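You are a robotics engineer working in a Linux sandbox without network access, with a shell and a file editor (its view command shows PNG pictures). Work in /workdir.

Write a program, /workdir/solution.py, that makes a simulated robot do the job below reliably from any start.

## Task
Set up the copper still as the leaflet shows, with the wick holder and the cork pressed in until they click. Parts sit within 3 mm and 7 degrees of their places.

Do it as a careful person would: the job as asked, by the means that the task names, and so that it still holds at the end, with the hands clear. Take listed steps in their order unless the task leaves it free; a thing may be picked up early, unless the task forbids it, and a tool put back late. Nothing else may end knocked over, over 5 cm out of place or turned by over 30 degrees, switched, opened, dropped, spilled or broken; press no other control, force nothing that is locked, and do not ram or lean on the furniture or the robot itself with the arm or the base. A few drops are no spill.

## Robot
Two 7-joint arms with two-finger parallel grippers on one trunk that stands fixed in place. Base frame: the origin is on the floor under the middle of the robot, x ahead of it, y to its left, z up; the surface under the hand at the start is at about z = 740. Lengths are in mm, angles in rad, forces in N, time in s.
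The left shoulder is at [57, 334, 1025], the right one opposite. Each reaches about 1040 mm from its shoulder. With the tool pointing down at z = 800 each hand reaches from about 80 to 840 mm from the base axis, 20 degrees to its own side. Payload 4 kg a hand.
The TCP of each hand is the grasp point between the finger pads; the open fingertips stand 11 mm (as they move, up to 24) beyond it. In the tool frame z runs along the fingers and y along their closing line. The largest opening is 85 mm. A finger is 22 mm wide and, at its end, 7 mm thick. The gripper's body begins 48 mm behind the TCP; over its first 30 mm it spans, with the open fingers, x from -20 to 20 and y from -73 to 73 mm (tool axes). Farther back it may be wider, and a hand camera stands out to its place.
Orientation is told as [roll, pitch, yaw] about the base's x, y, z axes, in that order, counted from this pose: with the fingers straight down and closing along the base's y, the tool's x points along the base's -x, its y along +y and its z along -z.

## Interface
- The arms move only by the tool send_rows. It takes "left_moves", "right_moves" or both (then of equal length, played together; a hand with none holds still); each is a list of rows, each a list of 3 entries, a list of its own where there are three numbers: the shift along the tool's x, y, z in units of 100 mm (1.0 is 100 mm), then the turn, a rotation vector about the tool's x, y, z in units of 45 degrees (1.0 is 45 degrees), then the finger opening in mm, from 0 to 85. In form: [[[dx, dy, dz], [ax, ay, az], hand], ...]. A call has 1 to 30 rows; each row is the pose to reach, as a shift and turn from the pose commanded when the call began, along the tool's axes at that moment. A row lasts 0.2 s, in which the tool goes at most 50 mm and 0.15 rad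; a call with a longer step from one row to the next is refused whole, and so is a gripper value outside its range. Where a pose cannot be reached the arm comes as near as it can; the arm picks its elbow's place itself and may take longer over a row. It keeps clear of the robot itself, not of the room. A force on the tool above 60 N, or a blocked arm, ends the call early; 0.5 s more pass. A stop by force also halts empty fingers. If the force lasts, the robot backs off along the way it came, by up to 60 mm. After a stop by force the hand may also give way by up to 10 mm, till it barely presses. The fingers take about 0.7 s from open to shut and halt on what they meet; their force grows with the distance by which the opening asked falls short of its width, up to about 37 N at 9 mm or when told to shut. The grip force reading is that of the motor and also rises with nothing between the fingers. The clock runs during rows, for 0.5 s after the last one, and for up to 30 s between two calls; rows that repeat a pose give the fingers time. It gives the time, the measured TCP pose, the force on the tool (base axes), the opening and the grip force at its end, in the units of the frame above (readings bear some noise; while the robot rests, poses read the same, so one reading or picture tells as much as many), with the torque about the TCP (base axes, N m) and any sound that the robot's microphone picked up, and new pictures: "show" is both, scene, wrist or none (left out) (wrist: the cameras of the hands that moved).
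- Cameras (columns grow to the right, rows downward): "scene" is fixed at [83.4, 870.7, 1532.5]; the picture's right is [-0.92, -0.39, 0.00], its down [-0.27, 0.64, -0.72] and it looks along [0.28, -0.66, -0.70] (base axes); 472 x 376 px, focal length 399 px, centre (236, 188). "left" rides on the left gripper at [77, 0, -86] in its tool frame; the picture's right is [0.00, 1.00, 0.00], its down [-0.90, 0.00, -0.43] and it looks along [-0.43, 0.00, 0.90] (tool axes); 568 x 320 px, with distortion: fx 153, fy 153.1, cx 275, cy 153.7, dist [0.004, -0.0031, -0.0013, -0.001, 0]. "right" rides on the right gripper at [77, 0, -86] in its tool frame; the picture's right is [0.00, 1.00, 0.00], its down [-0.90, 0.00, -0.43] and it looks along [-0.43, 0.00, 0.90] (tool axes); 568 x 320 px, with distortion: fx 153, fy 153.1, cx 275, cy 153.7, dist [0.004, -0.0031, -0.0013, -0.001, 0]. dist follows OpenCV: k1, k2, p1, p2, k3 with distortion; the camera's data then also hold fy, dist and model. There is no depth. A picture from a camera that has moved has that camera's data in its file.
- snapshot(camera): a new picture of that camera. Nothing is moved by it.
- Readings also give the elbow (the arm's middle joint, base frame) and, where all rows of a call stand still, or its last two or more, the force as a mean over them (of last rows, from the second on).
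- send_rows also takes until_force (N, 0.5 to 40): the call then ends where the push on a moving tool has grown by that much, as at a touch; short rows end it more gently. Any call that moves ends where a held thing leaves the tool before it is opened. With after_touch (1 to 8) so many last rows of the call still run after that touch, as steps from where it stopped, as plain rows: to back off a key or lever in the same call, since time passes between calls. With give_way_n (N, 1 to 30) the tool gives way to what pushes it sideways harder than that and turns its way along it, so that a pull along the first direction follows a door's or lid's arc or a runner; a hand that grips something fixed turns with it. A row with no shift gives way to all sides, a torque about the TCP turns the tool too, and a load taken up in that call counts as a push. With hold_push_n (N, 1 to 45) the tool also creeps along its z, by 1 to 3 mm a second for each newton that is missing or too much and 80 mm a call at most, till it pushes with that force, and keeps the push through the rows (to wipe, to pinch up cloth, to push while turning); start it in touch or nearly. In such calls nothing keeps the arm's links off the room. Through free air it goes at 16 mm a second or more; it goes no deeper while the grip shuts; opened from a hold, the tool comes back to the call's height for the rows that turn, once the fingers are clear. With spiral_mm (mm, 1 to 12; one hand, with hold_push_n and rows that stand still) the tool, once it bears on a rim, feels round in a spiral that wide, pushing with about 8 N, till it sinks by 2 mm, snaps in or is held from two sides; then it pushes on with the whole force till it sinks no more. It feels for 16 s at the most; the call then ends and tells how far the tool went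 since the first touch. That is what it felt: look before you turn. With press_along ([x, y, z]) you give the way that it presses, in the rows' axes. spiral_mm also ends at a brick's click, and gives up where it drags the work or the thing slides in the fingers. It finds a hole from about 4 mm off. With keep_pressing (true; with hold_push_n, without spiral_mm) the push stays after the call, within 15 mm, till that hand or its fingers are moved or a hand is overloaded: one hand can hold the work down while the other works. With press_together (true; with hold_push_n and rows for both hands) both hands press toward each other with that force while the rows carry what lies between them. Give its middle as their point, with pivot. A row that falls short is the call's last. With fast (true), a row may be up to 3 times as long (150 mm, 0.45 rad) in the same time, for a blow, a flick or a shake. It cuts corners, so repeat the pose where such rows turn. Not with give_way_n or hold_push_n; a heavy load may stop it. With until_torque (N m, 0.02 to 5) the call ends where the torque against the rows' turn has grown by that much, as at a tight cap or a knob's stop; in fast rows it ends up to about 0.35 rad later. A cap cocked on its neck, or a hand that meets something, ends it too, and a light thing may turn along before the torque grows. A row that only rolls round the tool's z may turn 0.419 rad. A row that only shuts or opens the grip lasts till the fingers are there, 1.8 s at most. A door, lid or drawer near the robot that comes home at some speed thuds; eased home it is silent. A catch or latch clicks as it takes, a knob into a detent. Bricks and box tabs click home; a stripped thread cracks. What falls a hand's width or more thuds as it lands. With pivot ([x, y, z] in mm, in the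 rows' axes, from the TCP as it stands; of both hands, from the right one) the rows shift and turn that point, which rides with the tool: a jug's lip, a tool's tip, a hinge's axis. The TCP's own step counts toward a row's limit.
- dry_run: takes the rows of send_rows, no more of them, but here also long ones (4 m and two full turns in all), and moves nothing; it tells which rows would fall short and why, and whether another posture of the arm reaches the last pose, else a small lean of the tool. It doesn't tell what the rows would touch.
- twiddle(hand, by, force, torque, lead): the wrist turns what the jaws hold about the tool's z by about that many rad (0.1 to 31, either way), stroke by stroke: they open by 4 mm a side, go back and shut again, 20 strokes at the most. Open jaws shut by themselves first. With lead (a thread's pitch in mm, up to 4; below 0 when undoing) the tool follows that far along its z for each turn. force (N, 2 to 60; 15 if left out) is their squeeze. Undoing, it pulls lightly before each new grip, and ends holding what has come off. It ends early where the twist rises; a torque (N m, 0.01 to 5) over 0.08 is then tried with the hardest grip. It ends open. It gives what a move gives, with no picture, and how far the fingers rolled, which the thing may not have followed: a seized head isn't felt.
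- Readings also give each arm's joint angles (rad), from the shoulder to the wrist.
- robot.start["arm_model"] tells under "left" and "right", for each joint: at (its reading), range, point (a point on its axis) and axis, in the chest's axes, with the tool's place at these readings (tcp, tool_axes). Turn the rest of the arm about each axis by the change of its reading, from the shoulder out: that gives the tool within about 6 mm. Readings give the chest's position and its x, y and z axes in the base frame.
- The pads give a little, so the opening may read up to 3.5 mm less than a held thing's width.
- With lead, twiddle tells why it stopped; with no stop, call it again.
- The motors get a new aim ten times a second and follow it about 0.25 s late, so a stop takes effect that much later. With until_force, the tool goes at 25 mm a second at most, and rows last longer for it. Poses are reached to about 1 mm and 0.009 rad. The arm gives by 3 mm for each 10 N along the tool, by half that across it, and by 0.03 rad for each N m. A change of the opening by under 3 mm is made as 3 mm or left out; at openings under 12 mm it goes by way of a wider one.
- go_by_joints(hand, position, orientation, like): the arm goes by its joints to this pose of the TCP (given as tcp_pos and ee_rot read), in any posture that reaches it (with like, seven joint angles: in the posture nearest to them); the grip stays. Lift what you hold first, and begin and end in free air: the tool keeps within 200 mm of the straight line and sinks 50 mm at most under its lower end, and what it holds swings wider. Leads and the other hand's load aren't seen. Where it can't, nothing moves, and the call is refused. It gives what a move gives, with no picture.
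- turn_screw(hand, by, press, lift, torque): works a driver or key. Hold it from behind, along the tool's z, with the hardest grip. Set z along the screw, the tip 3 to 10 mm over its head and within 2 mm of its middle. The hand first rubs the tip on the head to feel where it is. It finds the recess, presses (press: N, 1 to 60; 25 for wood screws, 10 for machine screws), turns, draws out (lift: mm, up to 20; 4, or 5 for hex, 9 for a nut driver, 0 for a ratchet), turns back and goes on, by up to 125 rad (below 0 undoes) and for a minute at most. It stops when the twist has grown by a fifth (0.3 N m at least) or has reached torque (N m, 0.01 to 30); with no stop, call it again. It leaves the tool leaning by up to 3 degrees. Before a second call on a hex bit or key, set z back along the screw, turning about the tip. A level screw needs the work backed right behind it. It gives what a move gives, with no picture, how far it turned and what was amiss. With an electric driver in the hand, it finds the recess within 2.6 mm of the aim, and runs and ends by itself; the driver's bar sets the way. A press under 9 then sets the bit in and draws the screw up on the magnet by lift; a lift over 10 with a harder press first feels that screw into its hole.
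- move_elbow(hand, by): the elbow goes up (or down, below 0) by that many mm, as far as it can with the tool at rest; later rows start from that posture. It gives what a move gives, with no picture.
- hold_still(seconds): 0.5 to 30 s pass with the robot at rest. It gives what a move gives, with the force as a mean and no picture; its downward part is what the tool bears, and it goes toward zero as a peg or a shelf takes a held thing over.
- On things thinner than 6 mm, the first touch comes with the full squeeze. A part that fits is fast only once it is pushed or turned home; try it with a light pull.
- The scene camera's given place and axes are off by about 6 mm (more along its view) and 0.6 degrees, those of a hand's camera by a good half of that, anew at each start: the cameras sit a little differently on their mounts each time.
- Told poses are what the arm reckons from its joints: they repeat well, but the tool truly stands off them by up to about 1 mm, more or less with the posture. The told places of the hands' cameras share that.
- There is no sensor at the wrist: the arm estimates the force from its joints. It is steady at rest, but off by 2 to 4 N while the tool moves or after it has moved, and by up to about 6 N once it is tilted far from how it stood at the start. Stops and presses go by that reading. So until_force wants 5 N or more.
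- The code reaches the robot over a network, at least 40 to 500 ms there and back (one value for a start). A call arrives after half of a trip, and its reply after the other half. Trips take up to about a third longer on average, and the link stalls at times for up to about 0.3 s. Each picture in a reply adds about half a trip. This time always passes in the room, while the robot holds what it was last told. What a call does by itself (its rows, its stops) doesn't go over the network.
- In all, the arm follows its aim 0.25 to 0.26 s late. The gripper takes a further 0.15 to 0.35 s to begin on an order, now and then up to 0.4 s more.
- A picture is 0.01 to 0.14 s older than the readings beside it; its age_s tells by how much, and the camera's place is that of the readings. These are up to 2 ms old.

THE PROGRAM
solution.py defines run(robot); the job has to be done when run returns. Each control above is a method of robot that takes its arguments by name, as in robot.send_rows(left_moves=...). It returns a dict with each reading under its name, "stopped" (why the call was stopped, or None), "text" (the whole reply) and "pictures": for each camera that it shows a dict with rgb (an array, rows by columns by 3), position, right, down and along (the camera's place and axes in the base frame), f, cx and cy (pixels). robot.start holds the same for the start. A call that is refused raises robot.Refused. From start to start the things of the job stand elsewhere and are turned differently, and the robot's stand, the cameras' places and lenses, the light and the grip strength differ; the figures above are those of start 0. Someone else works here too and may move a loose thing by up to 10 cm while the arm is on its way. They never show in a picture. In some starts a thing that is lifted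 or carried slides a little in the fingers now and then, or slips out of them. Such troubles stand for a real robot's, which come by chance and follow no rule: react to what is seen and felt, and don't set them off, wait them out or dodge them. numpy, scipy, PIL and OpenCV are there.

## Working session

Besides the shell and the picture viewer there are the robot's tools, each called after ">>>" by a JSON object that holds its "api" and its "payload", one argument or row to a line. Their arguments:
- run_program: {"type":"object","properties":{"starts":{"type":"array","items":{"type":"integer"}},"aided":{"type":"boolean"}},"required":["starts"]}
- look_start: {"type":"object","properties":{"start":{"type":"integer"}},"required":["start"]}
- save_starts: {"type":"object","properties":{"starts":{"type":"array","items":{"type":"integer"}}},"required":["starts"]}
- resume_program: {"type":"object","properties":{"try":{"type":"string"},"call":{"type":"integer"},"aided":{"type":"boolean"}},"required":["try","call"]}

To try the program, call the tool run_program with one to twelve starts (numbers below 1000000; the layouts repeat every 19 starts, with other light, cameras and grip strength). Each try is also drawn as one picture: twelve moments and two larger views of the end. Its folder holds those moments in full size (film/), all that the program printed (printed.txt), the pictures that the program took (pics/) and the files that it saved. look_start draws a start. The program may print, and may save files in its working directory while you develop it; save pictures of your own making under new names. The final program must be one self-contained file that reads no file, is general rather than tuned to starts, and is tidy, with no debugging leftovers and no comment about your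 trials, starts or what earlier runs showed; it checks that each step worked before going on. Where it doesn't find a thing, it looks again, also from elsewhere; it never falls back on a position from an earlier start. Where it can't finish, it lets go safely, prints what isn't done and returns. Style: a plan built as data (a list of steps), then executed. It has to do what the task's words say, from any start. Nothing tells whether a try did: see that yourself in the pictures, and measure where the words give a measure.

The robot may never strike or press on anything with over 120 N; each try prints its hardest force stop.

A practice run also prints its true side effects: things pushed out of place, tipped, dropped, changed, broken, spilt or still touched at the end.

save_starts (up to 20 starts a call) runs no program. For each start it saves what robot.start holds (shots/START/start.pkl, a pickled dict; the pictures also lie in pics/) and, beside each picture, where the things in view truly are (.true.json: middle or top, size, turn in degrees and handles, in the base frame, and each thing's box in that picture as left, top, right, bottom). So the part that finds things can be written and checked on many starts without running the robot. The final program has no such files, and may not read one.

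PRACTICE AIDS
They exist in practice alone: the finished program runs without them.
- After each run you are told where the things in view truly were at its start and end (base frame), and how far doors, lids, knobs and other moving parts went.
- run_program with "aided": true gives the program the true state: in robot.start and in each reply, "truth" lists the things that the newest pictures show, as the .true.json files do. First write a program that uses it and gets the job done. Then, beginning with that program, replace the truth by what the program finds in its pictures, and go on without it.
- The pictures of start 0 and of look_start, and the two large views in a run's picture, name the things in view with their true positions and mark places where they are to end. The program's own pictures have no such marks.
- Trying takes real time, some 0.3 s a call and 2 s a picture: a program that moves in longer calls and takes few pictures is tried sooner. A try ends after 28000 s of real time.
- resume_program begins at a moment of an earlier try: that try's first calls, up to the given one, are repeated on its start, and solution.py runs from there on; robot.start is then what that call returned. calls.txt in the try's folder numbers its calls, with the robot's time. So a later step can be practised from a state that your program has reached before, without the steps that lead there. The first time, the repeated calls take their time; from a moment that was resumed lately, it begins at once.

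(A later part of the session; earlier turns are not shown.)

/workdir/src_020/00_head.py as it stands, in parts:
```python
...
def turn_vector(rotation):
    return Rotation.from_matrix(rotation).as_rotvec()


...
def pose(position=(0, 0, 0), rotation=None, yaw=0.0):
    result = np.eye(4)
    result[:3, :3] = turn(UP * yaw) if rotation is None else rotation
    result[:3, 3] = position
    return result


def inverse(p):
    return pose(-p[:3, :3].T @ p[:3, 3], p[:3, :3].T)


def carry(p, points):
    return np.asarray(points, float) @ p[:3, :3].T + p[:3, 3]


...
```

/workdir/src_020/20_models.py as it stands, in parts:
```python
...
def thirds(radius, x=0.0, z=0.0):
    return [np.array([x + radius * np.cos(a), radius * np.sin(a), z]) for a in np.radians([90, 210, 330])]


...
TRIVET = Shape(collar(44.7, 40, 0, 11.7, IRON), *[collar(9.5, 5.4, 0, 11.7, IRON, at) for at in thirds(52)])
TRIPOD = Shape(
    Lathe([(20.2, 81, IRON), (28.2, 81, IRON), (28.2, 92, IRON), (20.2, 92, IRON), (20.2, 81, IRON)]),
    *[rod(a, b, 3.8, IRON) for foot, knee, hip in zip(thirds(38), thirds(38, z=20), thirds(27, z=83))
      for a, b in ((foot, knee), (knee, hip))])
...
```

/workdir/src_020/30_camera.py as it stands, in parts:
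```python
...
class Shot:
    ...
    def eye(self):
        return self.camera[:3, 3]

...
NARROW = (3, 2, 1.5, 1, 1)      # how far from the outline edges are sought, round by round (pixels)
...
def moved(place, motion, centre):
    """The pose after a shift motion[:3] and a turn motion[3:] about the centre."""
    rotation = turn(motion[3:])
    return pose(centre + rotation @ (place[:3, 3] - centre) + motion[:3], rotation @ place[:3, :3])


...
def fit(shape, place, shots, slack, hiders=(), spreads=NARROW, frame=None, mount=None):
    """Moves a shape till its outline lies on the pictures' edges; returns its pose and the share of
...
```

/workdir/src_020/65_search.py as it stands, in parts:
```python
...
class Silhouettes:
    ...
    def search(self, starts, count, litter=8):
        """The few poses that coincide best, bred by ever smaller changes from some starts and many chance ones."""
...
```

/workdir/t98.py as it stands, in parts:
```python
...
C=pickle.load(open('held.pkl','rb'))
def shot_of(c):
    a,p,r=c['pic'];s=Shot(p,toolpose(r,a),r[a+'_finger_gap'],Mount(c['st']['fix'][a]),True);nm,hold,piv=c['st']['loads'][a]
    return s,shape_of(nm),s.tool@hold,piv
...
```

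View /workdir/v/a.png

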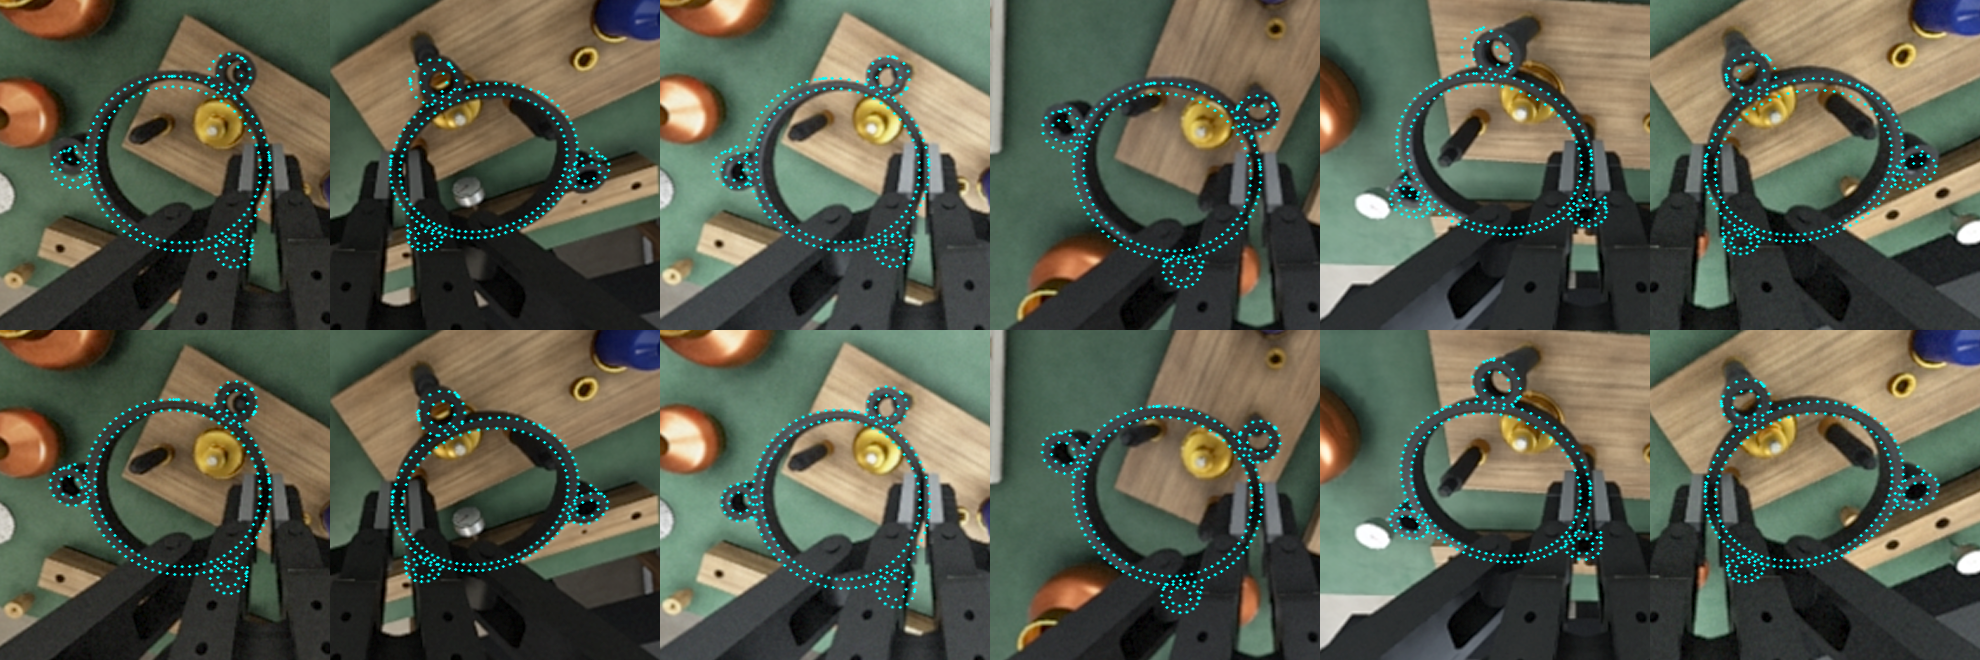

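```bash
cd /workdir; export OMP_NUM_THREADS=1; cat > t100.py <<'EOF'
from t98 import *
def refit(s,sh,P,piv):
    fr=pose(carry(P,piv),s.tool[:3,:3]);K=np.kron(np.eye(2),s.tool[:3,:3])
    R=[]
    for x,sw,yaw in itertools.product((0,-2.5,2.5),(0,-.12,.12),(0,-.03,.03,-.06,.06)):
        F,sup=fit(sh,moved(P,K@(x,0,0,0,sw,yaw),fr[:3,3]),[s],(1.5,1,.3,.005,.012,.03),(),NARROW,fr)
        R.append((sup-.4*abs(sw),sup,F))
    _,sup,F=max(R,key=first);return F,sup,fr
for c in C:
    if not re.search(sys.argv[1],c['step']): continue
    s,sh,P,piv=shot_of(c);t=time.time();F,sup,fr=refit(s,sh,P,piv)
    s0=fit(sh,P,[s],(.2,1,.2,.005,.005,.005),(),(2,1.5,1,1),fr)[1]
    keys=thirds(52) if sh is TRIVET else thirds(38) if sh is TRIPOD else [(-67,0,22),(67,0,0)]
    e=np.linalg.norm((carry(F,keys)-carry(P,keys))[:,:2],axis=1).max()
    print(c['run'],f'{s0:.2f} {sup:.2f}',carry(inverse(fr)@F,piv).round(1),np.degrees(turn_vector(F[:3,:3]@P[:3,:3].T)@s.tool[:3,:3]).round(1),f'e{e:.1f}',c['left'],'BIND'*(c['bind']>.25))
print(time.time()-t)
EOF
(python3 t100.py trivet > o1.txt & python3 t100.py 'tripod|pipe' > o2.txt; wait); cat o1.txt o2.txt | sed 's/  */ /g' | paste - - | expand -t 70
```

```text
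100 0.63 0.65 [-0.4 0.1 0.4] [-0.5 0.2 -0. ] e0.5 -0.2                102 0.64 0.66 [-0.6 -0.2 -0.2] [-0.2 -0.1 0.6] e1.6 0.1 
105 0.55 0.61 [-1.4 0.2 0.2] [ 0.3 0.2 -1. ] e1.4 0.1                 106 0.59 0.59 [-0.1 -0.2 0.1] [-0.1 -0.1 -0.1] e0.3 -0.2 
108 0.33 0.63 [0.4 0.1 0.4] [-0.6 0. 3.5] e6.3 -1.5 BIND              110 0.34 0.55 [0.2 1.2 0. ] [0.2 0. 2.8] e4.6 -0.6 BIND
t98 0.62 0.62 [0.3 0.8 0.1] [ 0.1 -0.1 0.4] e1.1 0.0                  200 0.55 0.56 [ 0.3 -0.8 0.3] [ 0.5 -0.2 0.1] e1.0 0.1 
201 0.54 0.55 [-0.5 0.2 0.4] [-0.4 -0.1 0.7] e0.9 -0.2                202 0.56 0.63 [-0.2 0.2 -0.1] [-0. -0. -1.8] e2.8 0.3 
203 0.45 0.67 [0.5 0.7 0.4] [-0.8 -6.7 -2.8] e4.7 8.5 BIND            203 0.30 0.47 [-4.1 0.4 0.1] [-0.2 0.3 -0. ] e3.9 15.2 
203 0.34 0.57 [-4.8 0.2 0.1] [-0.1 -6.9 -2.2] e8.4 2.8                204 0.55 0.65 [-1.1 0.2 0.2] [ 0.3 -0.3 -2.2] e2.4 0.7 
205 0.62 0.62 [ 0.3 1.3 -0.1] [-0.1 -0.2 -0. ] e1.4 0.1               206 0.55 0.64 [-1.6 -0.8 0.1] [ 0.1 -0.1 -1.7] e2.5 -0.2 
207 0.50 0.56 [ 1.9 0.9 -0. ] [-0.1 0.3 -0.7] e2.3 0.2                300 0.54 0.55 [0.4 0.4 0.1] [ 0.2 -0.1 1.1] e1.5 0.2 
301 0.67 0.70 [-1. 0.2 0.1] [-0.3 -0.2 0.8] e1.1 0.1                  303 0.44 0.62 [-0.8 -0.3 -0.1] [ 0. -0.2 1.8] e3.8 0.3 
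304 0.62 0.64 [0.5 0.7 0.1] [-0.1 0. -1.3] e1.9 0.0                   308 0.64 0.68 [-0.1 -0. 0.1] [ 0. -0.2 -1.7] e2.6 0.2 
310 0.41 0.48 [ 0.7 1.8 -0. ] [0. 0.1 1.4] e2.9 0.1                   311 0.58 0.60 [0.1 0.6 0.1] [0.3 0.1 1.1] e1.7 0.3 
312 0.31 0.55 [2.1 0.6 0.1] [-0. -0. 1.4] e4.2 0.1                    313 0.61 0.63 [0.1 0.8 0.1] [0.2 0.1 1.2] e1.9 0.2 
314 0.61 0.67 [-1.6 0.4 0.1] [ 0.2 0.3 -0.3] e1.6 0.2                 315 0.41 0.57 [ 0.3 -0. 0.1] [-0.3 -0.1 2. ] e3.5 0.3 
380 0.60 0.60 [ 0. -0.5 0.2] [-0.2 0.1 -0.7] e1.3 0.0                 381 0.58 0.63 [-1.4 0.5 -0. ] [ 0. 0.2 -1. ] e1.6 -0.2 
382 0.62 0.63 [ 0.7 -0.1 0.3] [0.4 0.2 0.8] e0.9 0.3                  383 0.47 0.59 [-2.7 -0.1 0.6] [-0.9 0.1 3.9] e3.7 4.9 BIND
384 0.52 0.53 [-0.5 0.1 -0.1] [-0.1 -0.1 -0.3] e0.5 -0.1              385 0.50 0.52 [1. 0.7 0.2] [-0.1 -0.1 -0.2] e1.2 0.4 
386 0.60 0.60 [-0.2 0.2 0.2] [ 0.3 -0. 0.2] e0.5 0.1                  387 0.49 0.57 [-2. 1. 0.1] [ 0.5 -0.2 -1.6] e2.7 -4.3 
388 0.49 0.59 [ 0.3 -0. 0.2] [-0.2 0.1 1.9] e3.3 0.3                  398 0.34 0.60 [0.4 0.1 0.2] [ 0.4 -0.2 -2.8] e5.0 0.2 BIND
0.8130178451538086                                                    100 0.82 0.83 [ 0.9 -0.6 0.3] [ 0. -0.2 -0.4] e1.1 0.2 
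100 0.53 0.55 [-1.3 -0.1 0.1] [0. 0.5 1. ] e1.5 -0.4 BIND             102 0.72 0.74 [ 1.1 -0. -0.1] [ 0.1 -0.1 0.3] e1.2 -0.2 
102 0.66 0.67 [-0.1 0.2 0.1] [-0. -0.1 -0.6] e1.0 -0.2                105 0.52 0.52 [ 0.5 -0.7 -0.1] [ 0. -0.3 0.4] e1.0 -0.1 
106 0.69 0.70 [ 0.8 -1.1 0. ] [ 0.1 -0.5 -0.3] e1.5 0.3               106 0.69 0.73 [ 1. -0.7 -0.1] [-0.1 0. 0.6] e1.6 0.2 
110 0.65 0.66 [ 0.1 0.1 -0.2] [-0. -0.6 0.4] e1.1 -0.0                t98 0.71 0.73 [ 0.5 -0.9 -0.3] [ 0.1 -0.3 -1. ] e1.3 0.3 
t98 0.68 0.70 [-0.1 0.4 0.1] [ 0. -0.1 0.4] e0.7 -0.3                 200 0.65 0.65 [ 0.4 1. -0. ] [ 0. -0.3 0.2] e1.1 -0.2 
200 0.54 0.71 [ 0.7 -0.9 0.1] [ 0.1 -0.4 2.7] e4.7 0.0                201 0.60 0.63 [ 1.3 -1.2 -0. ] [ 0.1 -0.7 -0.3] e1.5 -0.0 
201 0.68 0.70 [ 0.7 -0.4 -0.1] [-0.1 0.1 0.5] e1.1 -0.4               202 0.75 0.76 [ 0. -0.5 0.1] [ 0. -0.1 -0.1] e0.6 0.1 
202 0.61 0.65 [-0.3 0.1 0. ] [-0. 0.1 -1.1] e1.9 -0.3                 204 0.74 0.75 [-0. 0.3 -0. ] [ 0.2 -0.7 -0.2] e1.2 -0.1 
204 0.56 0.67 [-1.2 0.8 -0.2] [-0.1 -0.5 0.3] e2.0 -0.4               205 0.72 0.74 [ 1.2 -0.3 -0. ] [-0.1 -0.4 -0.1] e0.6 0.1 
205 0.66 0.67 [-0.2 -0.1 0. ] [ 0.1 -0. 1.1] e1.8 -0.1                206 0.69 0.69 [ 0.4 0.2 -0.1] [ 0.2 -0.3 -0.4] e0.4 -0.1 
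206 0.55 0.57 [-0.4 -0.6 0. ] [ 0. -0. 0.4] e1.4 -0.1                 207 0.80 0.81 [ 0.3 1. -0. ] [ 0.2 -0.6 -0.3] e1.2 0.1 
300 0.61 0.62 [ 0.4 -0.1 -0.1] [ 0.2 -0.5 0.2] e0.7 0.0               301 0.78 0.78 [ 0.1 -0.5 -0.3] [ 0.1 -0.2 0.4] e1.0 -0.2 
301 0.61 0.65 [ 0.8 -0.4 -0. ] [-0. -0.2 0.5] e1.3 -0.2               303 0.69 0.80 [ 1.8 -1.4 0.4] [ 0.3 -0.2 0.2] e2.5 0.0 
303 0.56 0.61 [ 0.5 -0.1 0.1] [ 0. -0.2 -0.5] e0.8 -0.2               304 0.72 0.72 [-0. -0. -0.] [ 0.1 -0.2 -0.3] e0.5 -0.3 
308 0.73 0.74 [ 0.8 -0.3 0.1] [-0. 0.3 -0.5] e1.5 -0.3                308 0.37 0.55 [-2. -0.6 0. ] [ 0. -0. 2.9] e5.7 8.0 
310 0.43 0.70 [0.4 1.1 0.5] [ 0.1 -5.7 1.7] e9.1 10.7                 311 0.62 0.63 [ 1.2 -0.3 -0.2] [-0.1 -0.5 0.1] e0.5 0.1 
313 0.81 0.81 [-0.3 -1.3 0. ] [ 0.3 -0.2 -0.1] e1.8 -0.3              314 0.69 0.69 [ 0.5 -0.9 -0.2] [ 0. -0.2 -0.6] e1.4 0.1 
315 0.65 0.66 [ 0.6 -1. 0. ] [ 0.1 -0.3 0.3] e1.3 0.2                 380 0.67 0.68 [ 0.3 -0.1 0.1] [-0. -0.5 -0.1] e0.5 0.2 
380 0.49 0.60 [-0.1 -1.3 0. ] [-0.1 0.1 -1.2] e2.6 -0.1               381 0.71 0.75 [-1.1 -1.4 -0. ] [-0. 0.4 0.2] e1.5 0.2 
381 0.61 0.70 [ 0.2 -0.8 0.1] [-0.1 -0.2 -1.1] e1.8 -0.1              382 0.69 0.70 [-0.4 -1.1 -0.1] [ 0. -0.4 -0.1] e1.6 0.2 
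382 0.59 0.60 [-0.2 1. -0. ] [ 0. -0.1 -0.1] e1.2 -0.4                383 0.76 0.76 [0.6 0. 0. ] [-0.1 -0.2 0. ] e0.4 0.2 
383 0.53 0.62 [-1.1 -0.8 0. ] [ 0.1 -0.1 -0.1] e1.4 -0.0              384 0.69 0.70 [ 0.3 -0.9 0.1] [-0.1 -0. -0.7] e1.5 -0.2 
384 0.45 0.64 [-1.9 0.9 0. ] [-0. 0.3 -2.6] e5.1 0.0                  385 0.70 0.71 [ 0.2 -0.2 -0.2] [ 0.1 -0.4 0.5] e0.9 -0.0 
385 0.47 0.52 [-1.4 -0.1 0. ] [0. 0.2 1.9] e2.5 -0.5                  386 0.82 0.82 [ 0.5 0.4 -0.1] [-0.1 -0.1 0.2] e0.7 -0.2 
387 0.59 0.61 [ 1.3 -0. -0.4] [ 0. -0.2 0.2] e1.1 0.0                 387 0.50 0.52 [ 0.5 -0.6 -0. ] [ 0.1 -0.3 -0.1] e0.8 0.0 
388 0.67 0.68 [ 0. -0. -0.] [ 0.2 -0.2 -0.3] e0.6 -0.1                388 0.60 0.68 [-0.4 1. 0.1] [-0. -0.3 -3.2] e6.2 -0.2 
398 0.76 0.77 [ 0.5 1. -0.5] [-0. -0.4 -0.1] e1.1 0.0                 398 0.43 0.66 [ 0. -0.1 0. ] [ 0.1 -0.3 2.2] e3.2 -0.2 
0.7896852493286133                                                    
```

```bash
cd /workdir; export OMP_NUM_THREADS=1; cat > t101.py <<'EOF'
from t98 import *
def refit(s,sh,P,piv):
    fr=pose(carry(P,piv),s.tool[:3,:3]);K=np.kron(np.eye(2),s.tool[:3,:3])
    R=[]
    for x,sw in itertools.product((0,-2.5,2.5),(0,-.12,.12)):
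        F,sup=fit(sh,moved(P,K@(x,0,0,0,sw,0),fr[:3,3]),[s],(1.5,1,.3,.005,.012,.005),(),NARROW,fr)
        R.append((sup-.4*abs(sw),sup,F))
    _,sup,F=max(R,key=first);return F,sup,fr
import collections;D=collections.defaultdict(list)
for c in C[int(sys.argv[1])::2]:
    if re.search('trivet|tripod|pipe',c['step']): continue
    s,sh,P,piv=shot_of(c);t=time.time();F,sup,fr=refit(s,sh,P,piv)
    s0=fit(sh,P,[s],(.2,1,.2,.005,.005,.005),(),(2,1.5,1,1),fr)[1]
    e=np.linalg.norm((F-P)[:2,3]);D[c['step'].split()[-1]].append((e,sup,carry(inverse(fr)@F,piv)[0]))
    if sup-s0>.1 or e>2.5 or c['left']>(8 if 'wick' in c['step'] else 3):
        print(c['run'],c['step'],f'{s0:.2f} {sup:.2f}',carry(inverse(fr)@F,piv).round(1),np.degrees(turn_vector(F[:3,:3]@P[:3,:3].T)@s.tool[:3,:3]).round(1),f'e{e:.1f}',c['left'])
print({k:(np.median(v,0).round(1).tolist()) for k,v in D.items()})
EOF
(python3 t101.py 0 > o1.txt & python3 t101.py 1 > o2.txt; wait); cat o1.txt o2.txt | sed 's/  */ /g' | sort -k2
```

```text
{'lamp': [0.7, 0.7, -0.1], 'holder': [0.5, 0.5, 0.1], 'leg': [1.0, 0.4, 0.1], 'can': [0.9, 0.7, -0.2], 'coil': [1.7, 0.7, -1.6], 'lid': [1.0, 0.7, 0.6], 'dome': [0.8, 0.7, 0.4], 'cork': [1.1, 0.7, 0.3], 'column': [0.8, 0.6, -0.2], 'basket': [1.0, 0.7, -0.0], 'thermometer': [3.0, 0.9, 0.3], 'flask': [1.1, 0.6, -0.4], 'funnel': [0.9, 0.7, -0.1], 'boiler': [1.2, 0.7, 0.0], 'sieve': [0.8, 0.7, -0.3]}
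{'flask': [0.9, 0.6, -0.0], 'funnel': [0.9, 0.8, 0.0], 'leg': [0.9, 0.4, 0.0], 'boiler': [1.0, 0.7, 0.2], 'sieve': [0.8, 0.7, -0.0], 'column': [0.9, 0.7, 0.2], 'basket': [0.8, 0.7, 0.7], 'thermometer': [3.2, 0.9, 0.0], 'coil': [1.1, 0.7, -0.3], 'lid': [1.0, 0.7, 0.3], 'dome': [0.9, 0.7, -0.2], 'cork': [0.9, 0.7, 0.3], 'lamp': [0.7, 0.7, 0.2], 'holder': [0.8, 0.5, -0.1], 'can': [1.0, 0.7, 0.1]}
380 basket 0.49 0.61 [-1.7 -0.1 0. ] [ 0.1 -0.1 0. ] e1.8 -0.0
202 basket 0.49 0.65 [-1.6 0.2 0.1] [-0. -0.3 -0. ] e1.8 0.0
304 basket 0.50 0.66 [ 1.8 0.5 -0.1] [-0.1 0.1 0. ] e2.0 0.3
204 basket 0.57 0.62 [ 1. -0.1 -0.1] [ 0. 6.9 -0. ] e5.6 -4.9
301 basket 0.57 0.71 [ 1.6 -0. -0.1] [-0. 0. -0.] e1.7 0.1
386 boiler 0.69 0.73 [ 1. 1.1 -0.3] [-0.1 -0.5 0. ] e1.2 6.6
303 can 0.56 0.73 [1.7 1. 0.2] [-0. 0.6 0. ] e2.7 0.2
382 coil 0.35 0.71 [3.3 0. 0. ] [ 0. 0. -0.] e1.7 0.8
314 coil 0.41 0.59 [-2.4 0. -0. ] [-0. -6.7 0. ] e13.8 0.2
313 coil 0.41 0.66 [ 2.9 -0.4 -0.3] [-0. 0.6 0.1] e2.4 0.4
301 coil 0.42 0.79 [ 2.2 -0.4 0.1] [ 0. -0.4 -0. ] e0.6 13.7
311 coil 0.44 0.61 [-1.7 0.2 0.2] [-0. 6.2 0. ] e10.9 18.4
383 coil 0.46 0.65 [3.6 0.4 0. ] [-0. 0.2 0.1] e1.6 0.4
315 coil 0.46 0.73 [1.6 0.3 0.1] [-0.1 -7.3 0.2] e13.7 0.3
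110 coil 0.48 0.65 [-1.6 -0.6 -0. ] [ 0. 0.4 -0. ] e0.6 21.8
206 coil 0.49 0.65 [ 1. 1.1 -0.1] [ 0. 0.4 -0. ] e1.6 11.7
204 coil 0.50 0.59 [-2.8 -0.4 0. ] [-0. -0. -0.] e1.6 11.4
303 coil 0.54 0.65 [-1.6 0.3 0. ] [ 0. -7.2 -0. ] e13.7 -0.3
202 coil 0.54 0.67 [-3. -0.6 0. ] [-0. -6.9 -0. ] e14.9 0.2
304 coil 0.57 0.67 [-2.7 -0.5 0. ] [0. 0. 0.] e1.5 17.8
200 coil 0.58 0.72 [-3.1 0.6 -0. ] [-0. -7. -0.] e14.6 -0.1
384 coil 0.59 0.84 [-2.6 0.3 0. ] [-0. 0.4 0. ] e1.1 -0.0
380 coil 0.61 0.69 [-2.4 -0. -0. ] [-0. -6.9 -0. ] e14.6 0.3
100 coil 0.61 0.76 [-0.7 -0.6 -0. ] [ 0. -7. -0.] e14.3 0.1
398 coil 0.63 0.75 [-2.4 0.1 0. ] [-0. -7. -0.] e13.7 -0.5
205 coil 0.64 0.72 [-0.9 -0.1 0. ] [ 0. -0. -0.1] e0.6 12.1
106 coil 0.64 0.75 [-1. -0.7 0. ] [-0. -0.1 -0. ] e0.9 0.3
387 coil 0.64 0.80 [ 1.6 -1.2 -0. ] [ 0. 0.6 -0. ] e2.6 0.1
110 coil 0.67 0.70 [-0.3 0.3 -0. ] [-0. 6.7 0. ] e13.7 13.8
308 coil 0.67 0.84 [-3.2 -0.5 0. ] [ 0. 0.4 -0. ] e1.7 0.2
110 coil 0.76 0.82 [ 0.8 -0.2 0. ] [ 0. 0.1 -0. ] e0.7 25.4
102 coil 0.84 0.84 [-0.5 0.1 0.1] [-0. 0. 0.] e0.4 77.4
202 column 0.70 0.80 [-0.4 -0.4 0. ] [-0.1 1.2 0. ] e0.7 -0.1
388 cork 0.36 0.69 [-2. -0.7 -0.1] [ 0. -0.1 0. ] e2.1 -0.4
201 cork 0.51 0.71 [-1.6 0. -0. ] [-0. -0.2 -0. ] e1.7 -2.9
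382 cork 0.58 0.70 [ 1.3 0.2 -0. ] [0. 0. 0.] e1.3 1.5
385 dome 0.48 0.58 [-1.3 1.2 0.1] [ 0. 0.2 -0. ] e1.7 0.3
311 first leg 0.27 0.38 [ 2. -0.1 0.1] [-0.1 -0.3 -0. ] e1.8 -0.1
110 first leg 0.28 0.37 [3.2 0.6 0. ] [ 0.2 -0.1 0. ] e3.2 0.4
t98 first leg 0.31 0.45 [ 4.4 -0.3 0.1] [-0. 6.6 -0. ] e8.8 0.0
200 first leg 0.34 0.39 [ 3.5 -0.1 0.1] [0.1 6.7 0. ] e7.9 -0.3
303 first leg 0.34 0.45 [0.4 1.3 0. ] [ 0. -0.1 0. ] e1.3 -0.0
203 first leg 0.34 0.48 [ 1.4 -0.8 0.1] [ 0. -0.2 -0. ] e1.5 0.1
388 first leg 0.36 0.41 [ 2.9 -0.5 0. ] [-0.1 -0.1 -0. ] e2.8 0.2
t95 first leg 0.37 0.49 [ 2. 1.1 -0. ] [ 0. -0. 0.] e2.3 0.2
205 first leg 0.41 0.49 [ 3. -0.1 0.1] [-0. -0.2 -0. ] e2.9 0.1
106 first leg 0.48 0.48 [ 0.4 -0.2 0. ] [-0.1 -0.2 -0. ] e0.3 4.2
308 flask 0.71 0.76 [ 1.2 -0.4 0.1] [ 0. 0.2 -0. ] e1.3 3.6
204 funnel 0.41 0.70 [-3.6 0.6 -0.2] [-0. -7. -0.] e7.0 -3.1
108 funnel 0.47 0.68 [-3.2 -0.3 0. ] [ 0. 8.2 -0. ] e1.7 11.0
108 funnel 0.51 0.80 [-2.5 -0.2 0. ] [ 0. 8. -0.] e2.1 11.3
110 funnel 0.64 0.76 [ 0.2 1.7 -0. ] [-0. -0. -0.] e1.7 -0.0
308 funnel 0.65 0.76 [ 1.2 0.3 -0. ] [ 0. -0. 0.] e1.2 0.4
382 funnel 0.67 0.81 [ 1.2 -0.5 -0. ] [-0.1 -0. -0. ] e1.3 0.1
108 funnel 0.69 0.87 [-1.2 -0.7 -0.1] [ 0. 0.2 -0.1] e0.9 -0.3
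313 lid 0.47 0.76 [2.5 0.5 0.3] [-0. 0.1 0. ] e2.5 -0.3
312 lid 0.53 0.72 [-2.1 0.4 -0. ] [-0. 0. -0.] e2.1 -0.1
300 lid 0.54 0.61 [1.5 0.4 0.3] [0. 0.5 0. ] e1.7 27.3
110 lid 0.61 0.73 [ 1.8 -0.4 0.1] [-0. 0.3 0. ] e1.8 -0.3
311 lid 0.64 0.64 [ 0.6 -0. 0.1] [ 0. 0.3 -0. ] e0.6 26.0
384 second leg 0.21 0.38 [ 1.3 -0.5 0. ] [0. 6.8 0. ] e5.8 -0.0
205 sieve 0.51 0.60 [2.2 1.2 0.1] [0. 0.5 0. ] e2.6 3.0
303 sieve 0.57 0.67 [-1.4 -0.9 -0.2] [ 0. -0.2 -0. ] e1.6 -0.1
385 sieve 0.62 0.75 [ 1.6 -1.5 -0.1] [-0.1 -0.3 0.1] e2.1 0.6
205 thermometer 0.43 0.74 [ 2.4 0. -0. ] [ 0. 0.1 -0. ] e0.2 1.4
100 thermometer 0.54 0.64 [ 1.2 1. -0.1] [-0. 0.1 0. ] e1.1 -0.1
380 thermometer 0.54 0.85 [-0.6 -0.8 0.1] [-0. 6.9 0. ] e2.8 1.1
202 thermometer 0.58 0.87 [ 1. -0.4 0.1] [ 0. 6.9 -0. ] e4.3 -0.3
102 thermometer 0.59 0.87 [ 0.7 -0.9 0.1] [-0. 7. -0.] e4.1 0.2
106 thermometer 0.59 0.89 [1.4 0.1 0. ] [0. 7.1 0. ] e4.7 0.4
387 thermometer 0.61 0.87 [-0.3 0.2 0.1] [-0. 7. -0.] e3.0 0.1
381 thermometer 0.62 0.88 [0.3 0.3 0.1] [-0. 6.8 -0. ] e3.5 -0.0
204 thermometer 0.62 0.89 [ 0. 0.1 -0. ] [0. 7.1 0. ] e3.3 0.1
383 thermometer 0.65 0.85 [ 0.7 -0.6 -0. ] [ 0. 6.9 -0. ] e4.0 0.2
398 thermometer 0.67 0.80 [-1.1 0.4 0. ] [ 0. -0.1 0. ] e1.1 -0.1
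206 thermometer 0.67 0.90 [ 0.6 -1. -0. ] [-0. 7. -0.] e4.0 0.1
201 thermometer 0.68 0.90 [ 0.9 -0.5 0. ] [-0. 6.8 -0. ] e4.1 0.2
382 thermometer 0.70 0.80 [-1.1 -0.1 0.2] [-0. 0.4 -0. ] e0.9 -0.1
t98 thermometer 0.71 0.88 [1.3 0.5 0.2] [0. 7.2 0. ] e4.7 0.2
303 thermometer 0.75 0.90 [-1.2 0.3 -0. ] [0. 6.7 0. ] e2.0 0.3
301 thermometer 0.76 0.89 [-0.2 0.2 0.1] [0. 7.1 0. ] e3.2 -0.1
380 wick holder 0.34 0.49 [-1.9 -0.3 0.1] [0. 0.1 0. ] e1.9 6.6
387 wick holder 0.42 0.49 [-2.6 -0.3 -0. ] [-0. -0.1 0. ] e2.5 6.9
```

```bash
cd /workdir && wc -l src/*.py && cat t100.py
```

```text
    87 src/00_head.py
   156 src/10_shape.py
    87 src/20_models.py
    34 src/25_gripper.py
   181 src/30_camera.py
   281 src/40_find.py
   105 src/45_kit.py
   100 src/50_room.py
   430 src/60_hand.py
   200 src/65_search.py
   210 src/70_survey.py
   253 src/75_grasp.py
    37 src/80_plan.py
   400 src/85_build.py
  2561 total
from t98 import *
def refit(s,sh,P,piv):
    fr=pose(carry(P,piv),s.tool[:3,:3]);K=np.kron(np.eye(2),s.tool[:3,:3])
    R=[]
    for x,sw,yaw in itertools.product((0,-2.5,2.5),(0,-.12,.12),(0,-.03,.03,-.06,.06)):
        F,sup=fit(sh,moved(P,K@(x,0,0,0,sw,yaw),fr[:3,3]),[s],(1.5,1,.3,.005,.012,.03),(),NARROW,fr)
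        R.append((sup-.4*abs(sw),sup,F))
    _,sup,F=max(R,key=first);return F,sup,fr
for c in C:
    if not re.search(sys.argv[1],c['step']): continue
    s,sh,P,piv=shot_of(c);t=time.time();F,sup,fr=refit(s,sh,P,piv)
    s0=fit(sh,P,[s],(.2,1,.2,.005,.005,.005),(),(2,1.5,1,1),fr)[1]
    keys=thirds(52) if sh is TRIVET else thirds(38) if sh is TRIPOD else [(-67,0,22),(67,0,0)]
    e=np.linalg.norm((carry(F,keys)-carry(P,keys))[:,:2],axis=1).max()
    print(c['run'],f'{s0:.2f} {sup:.2f}',carry(inverse(fr)@F,piv).round(1),np.degrees(turn_vector(F[:3,:3]@P[:3,:3].T)@s.tool[:3,:3]).round(1),f'e{e:.1f}',c['left'],'BIND'*(c['bind']>.25))
print(time.time()-t)
```

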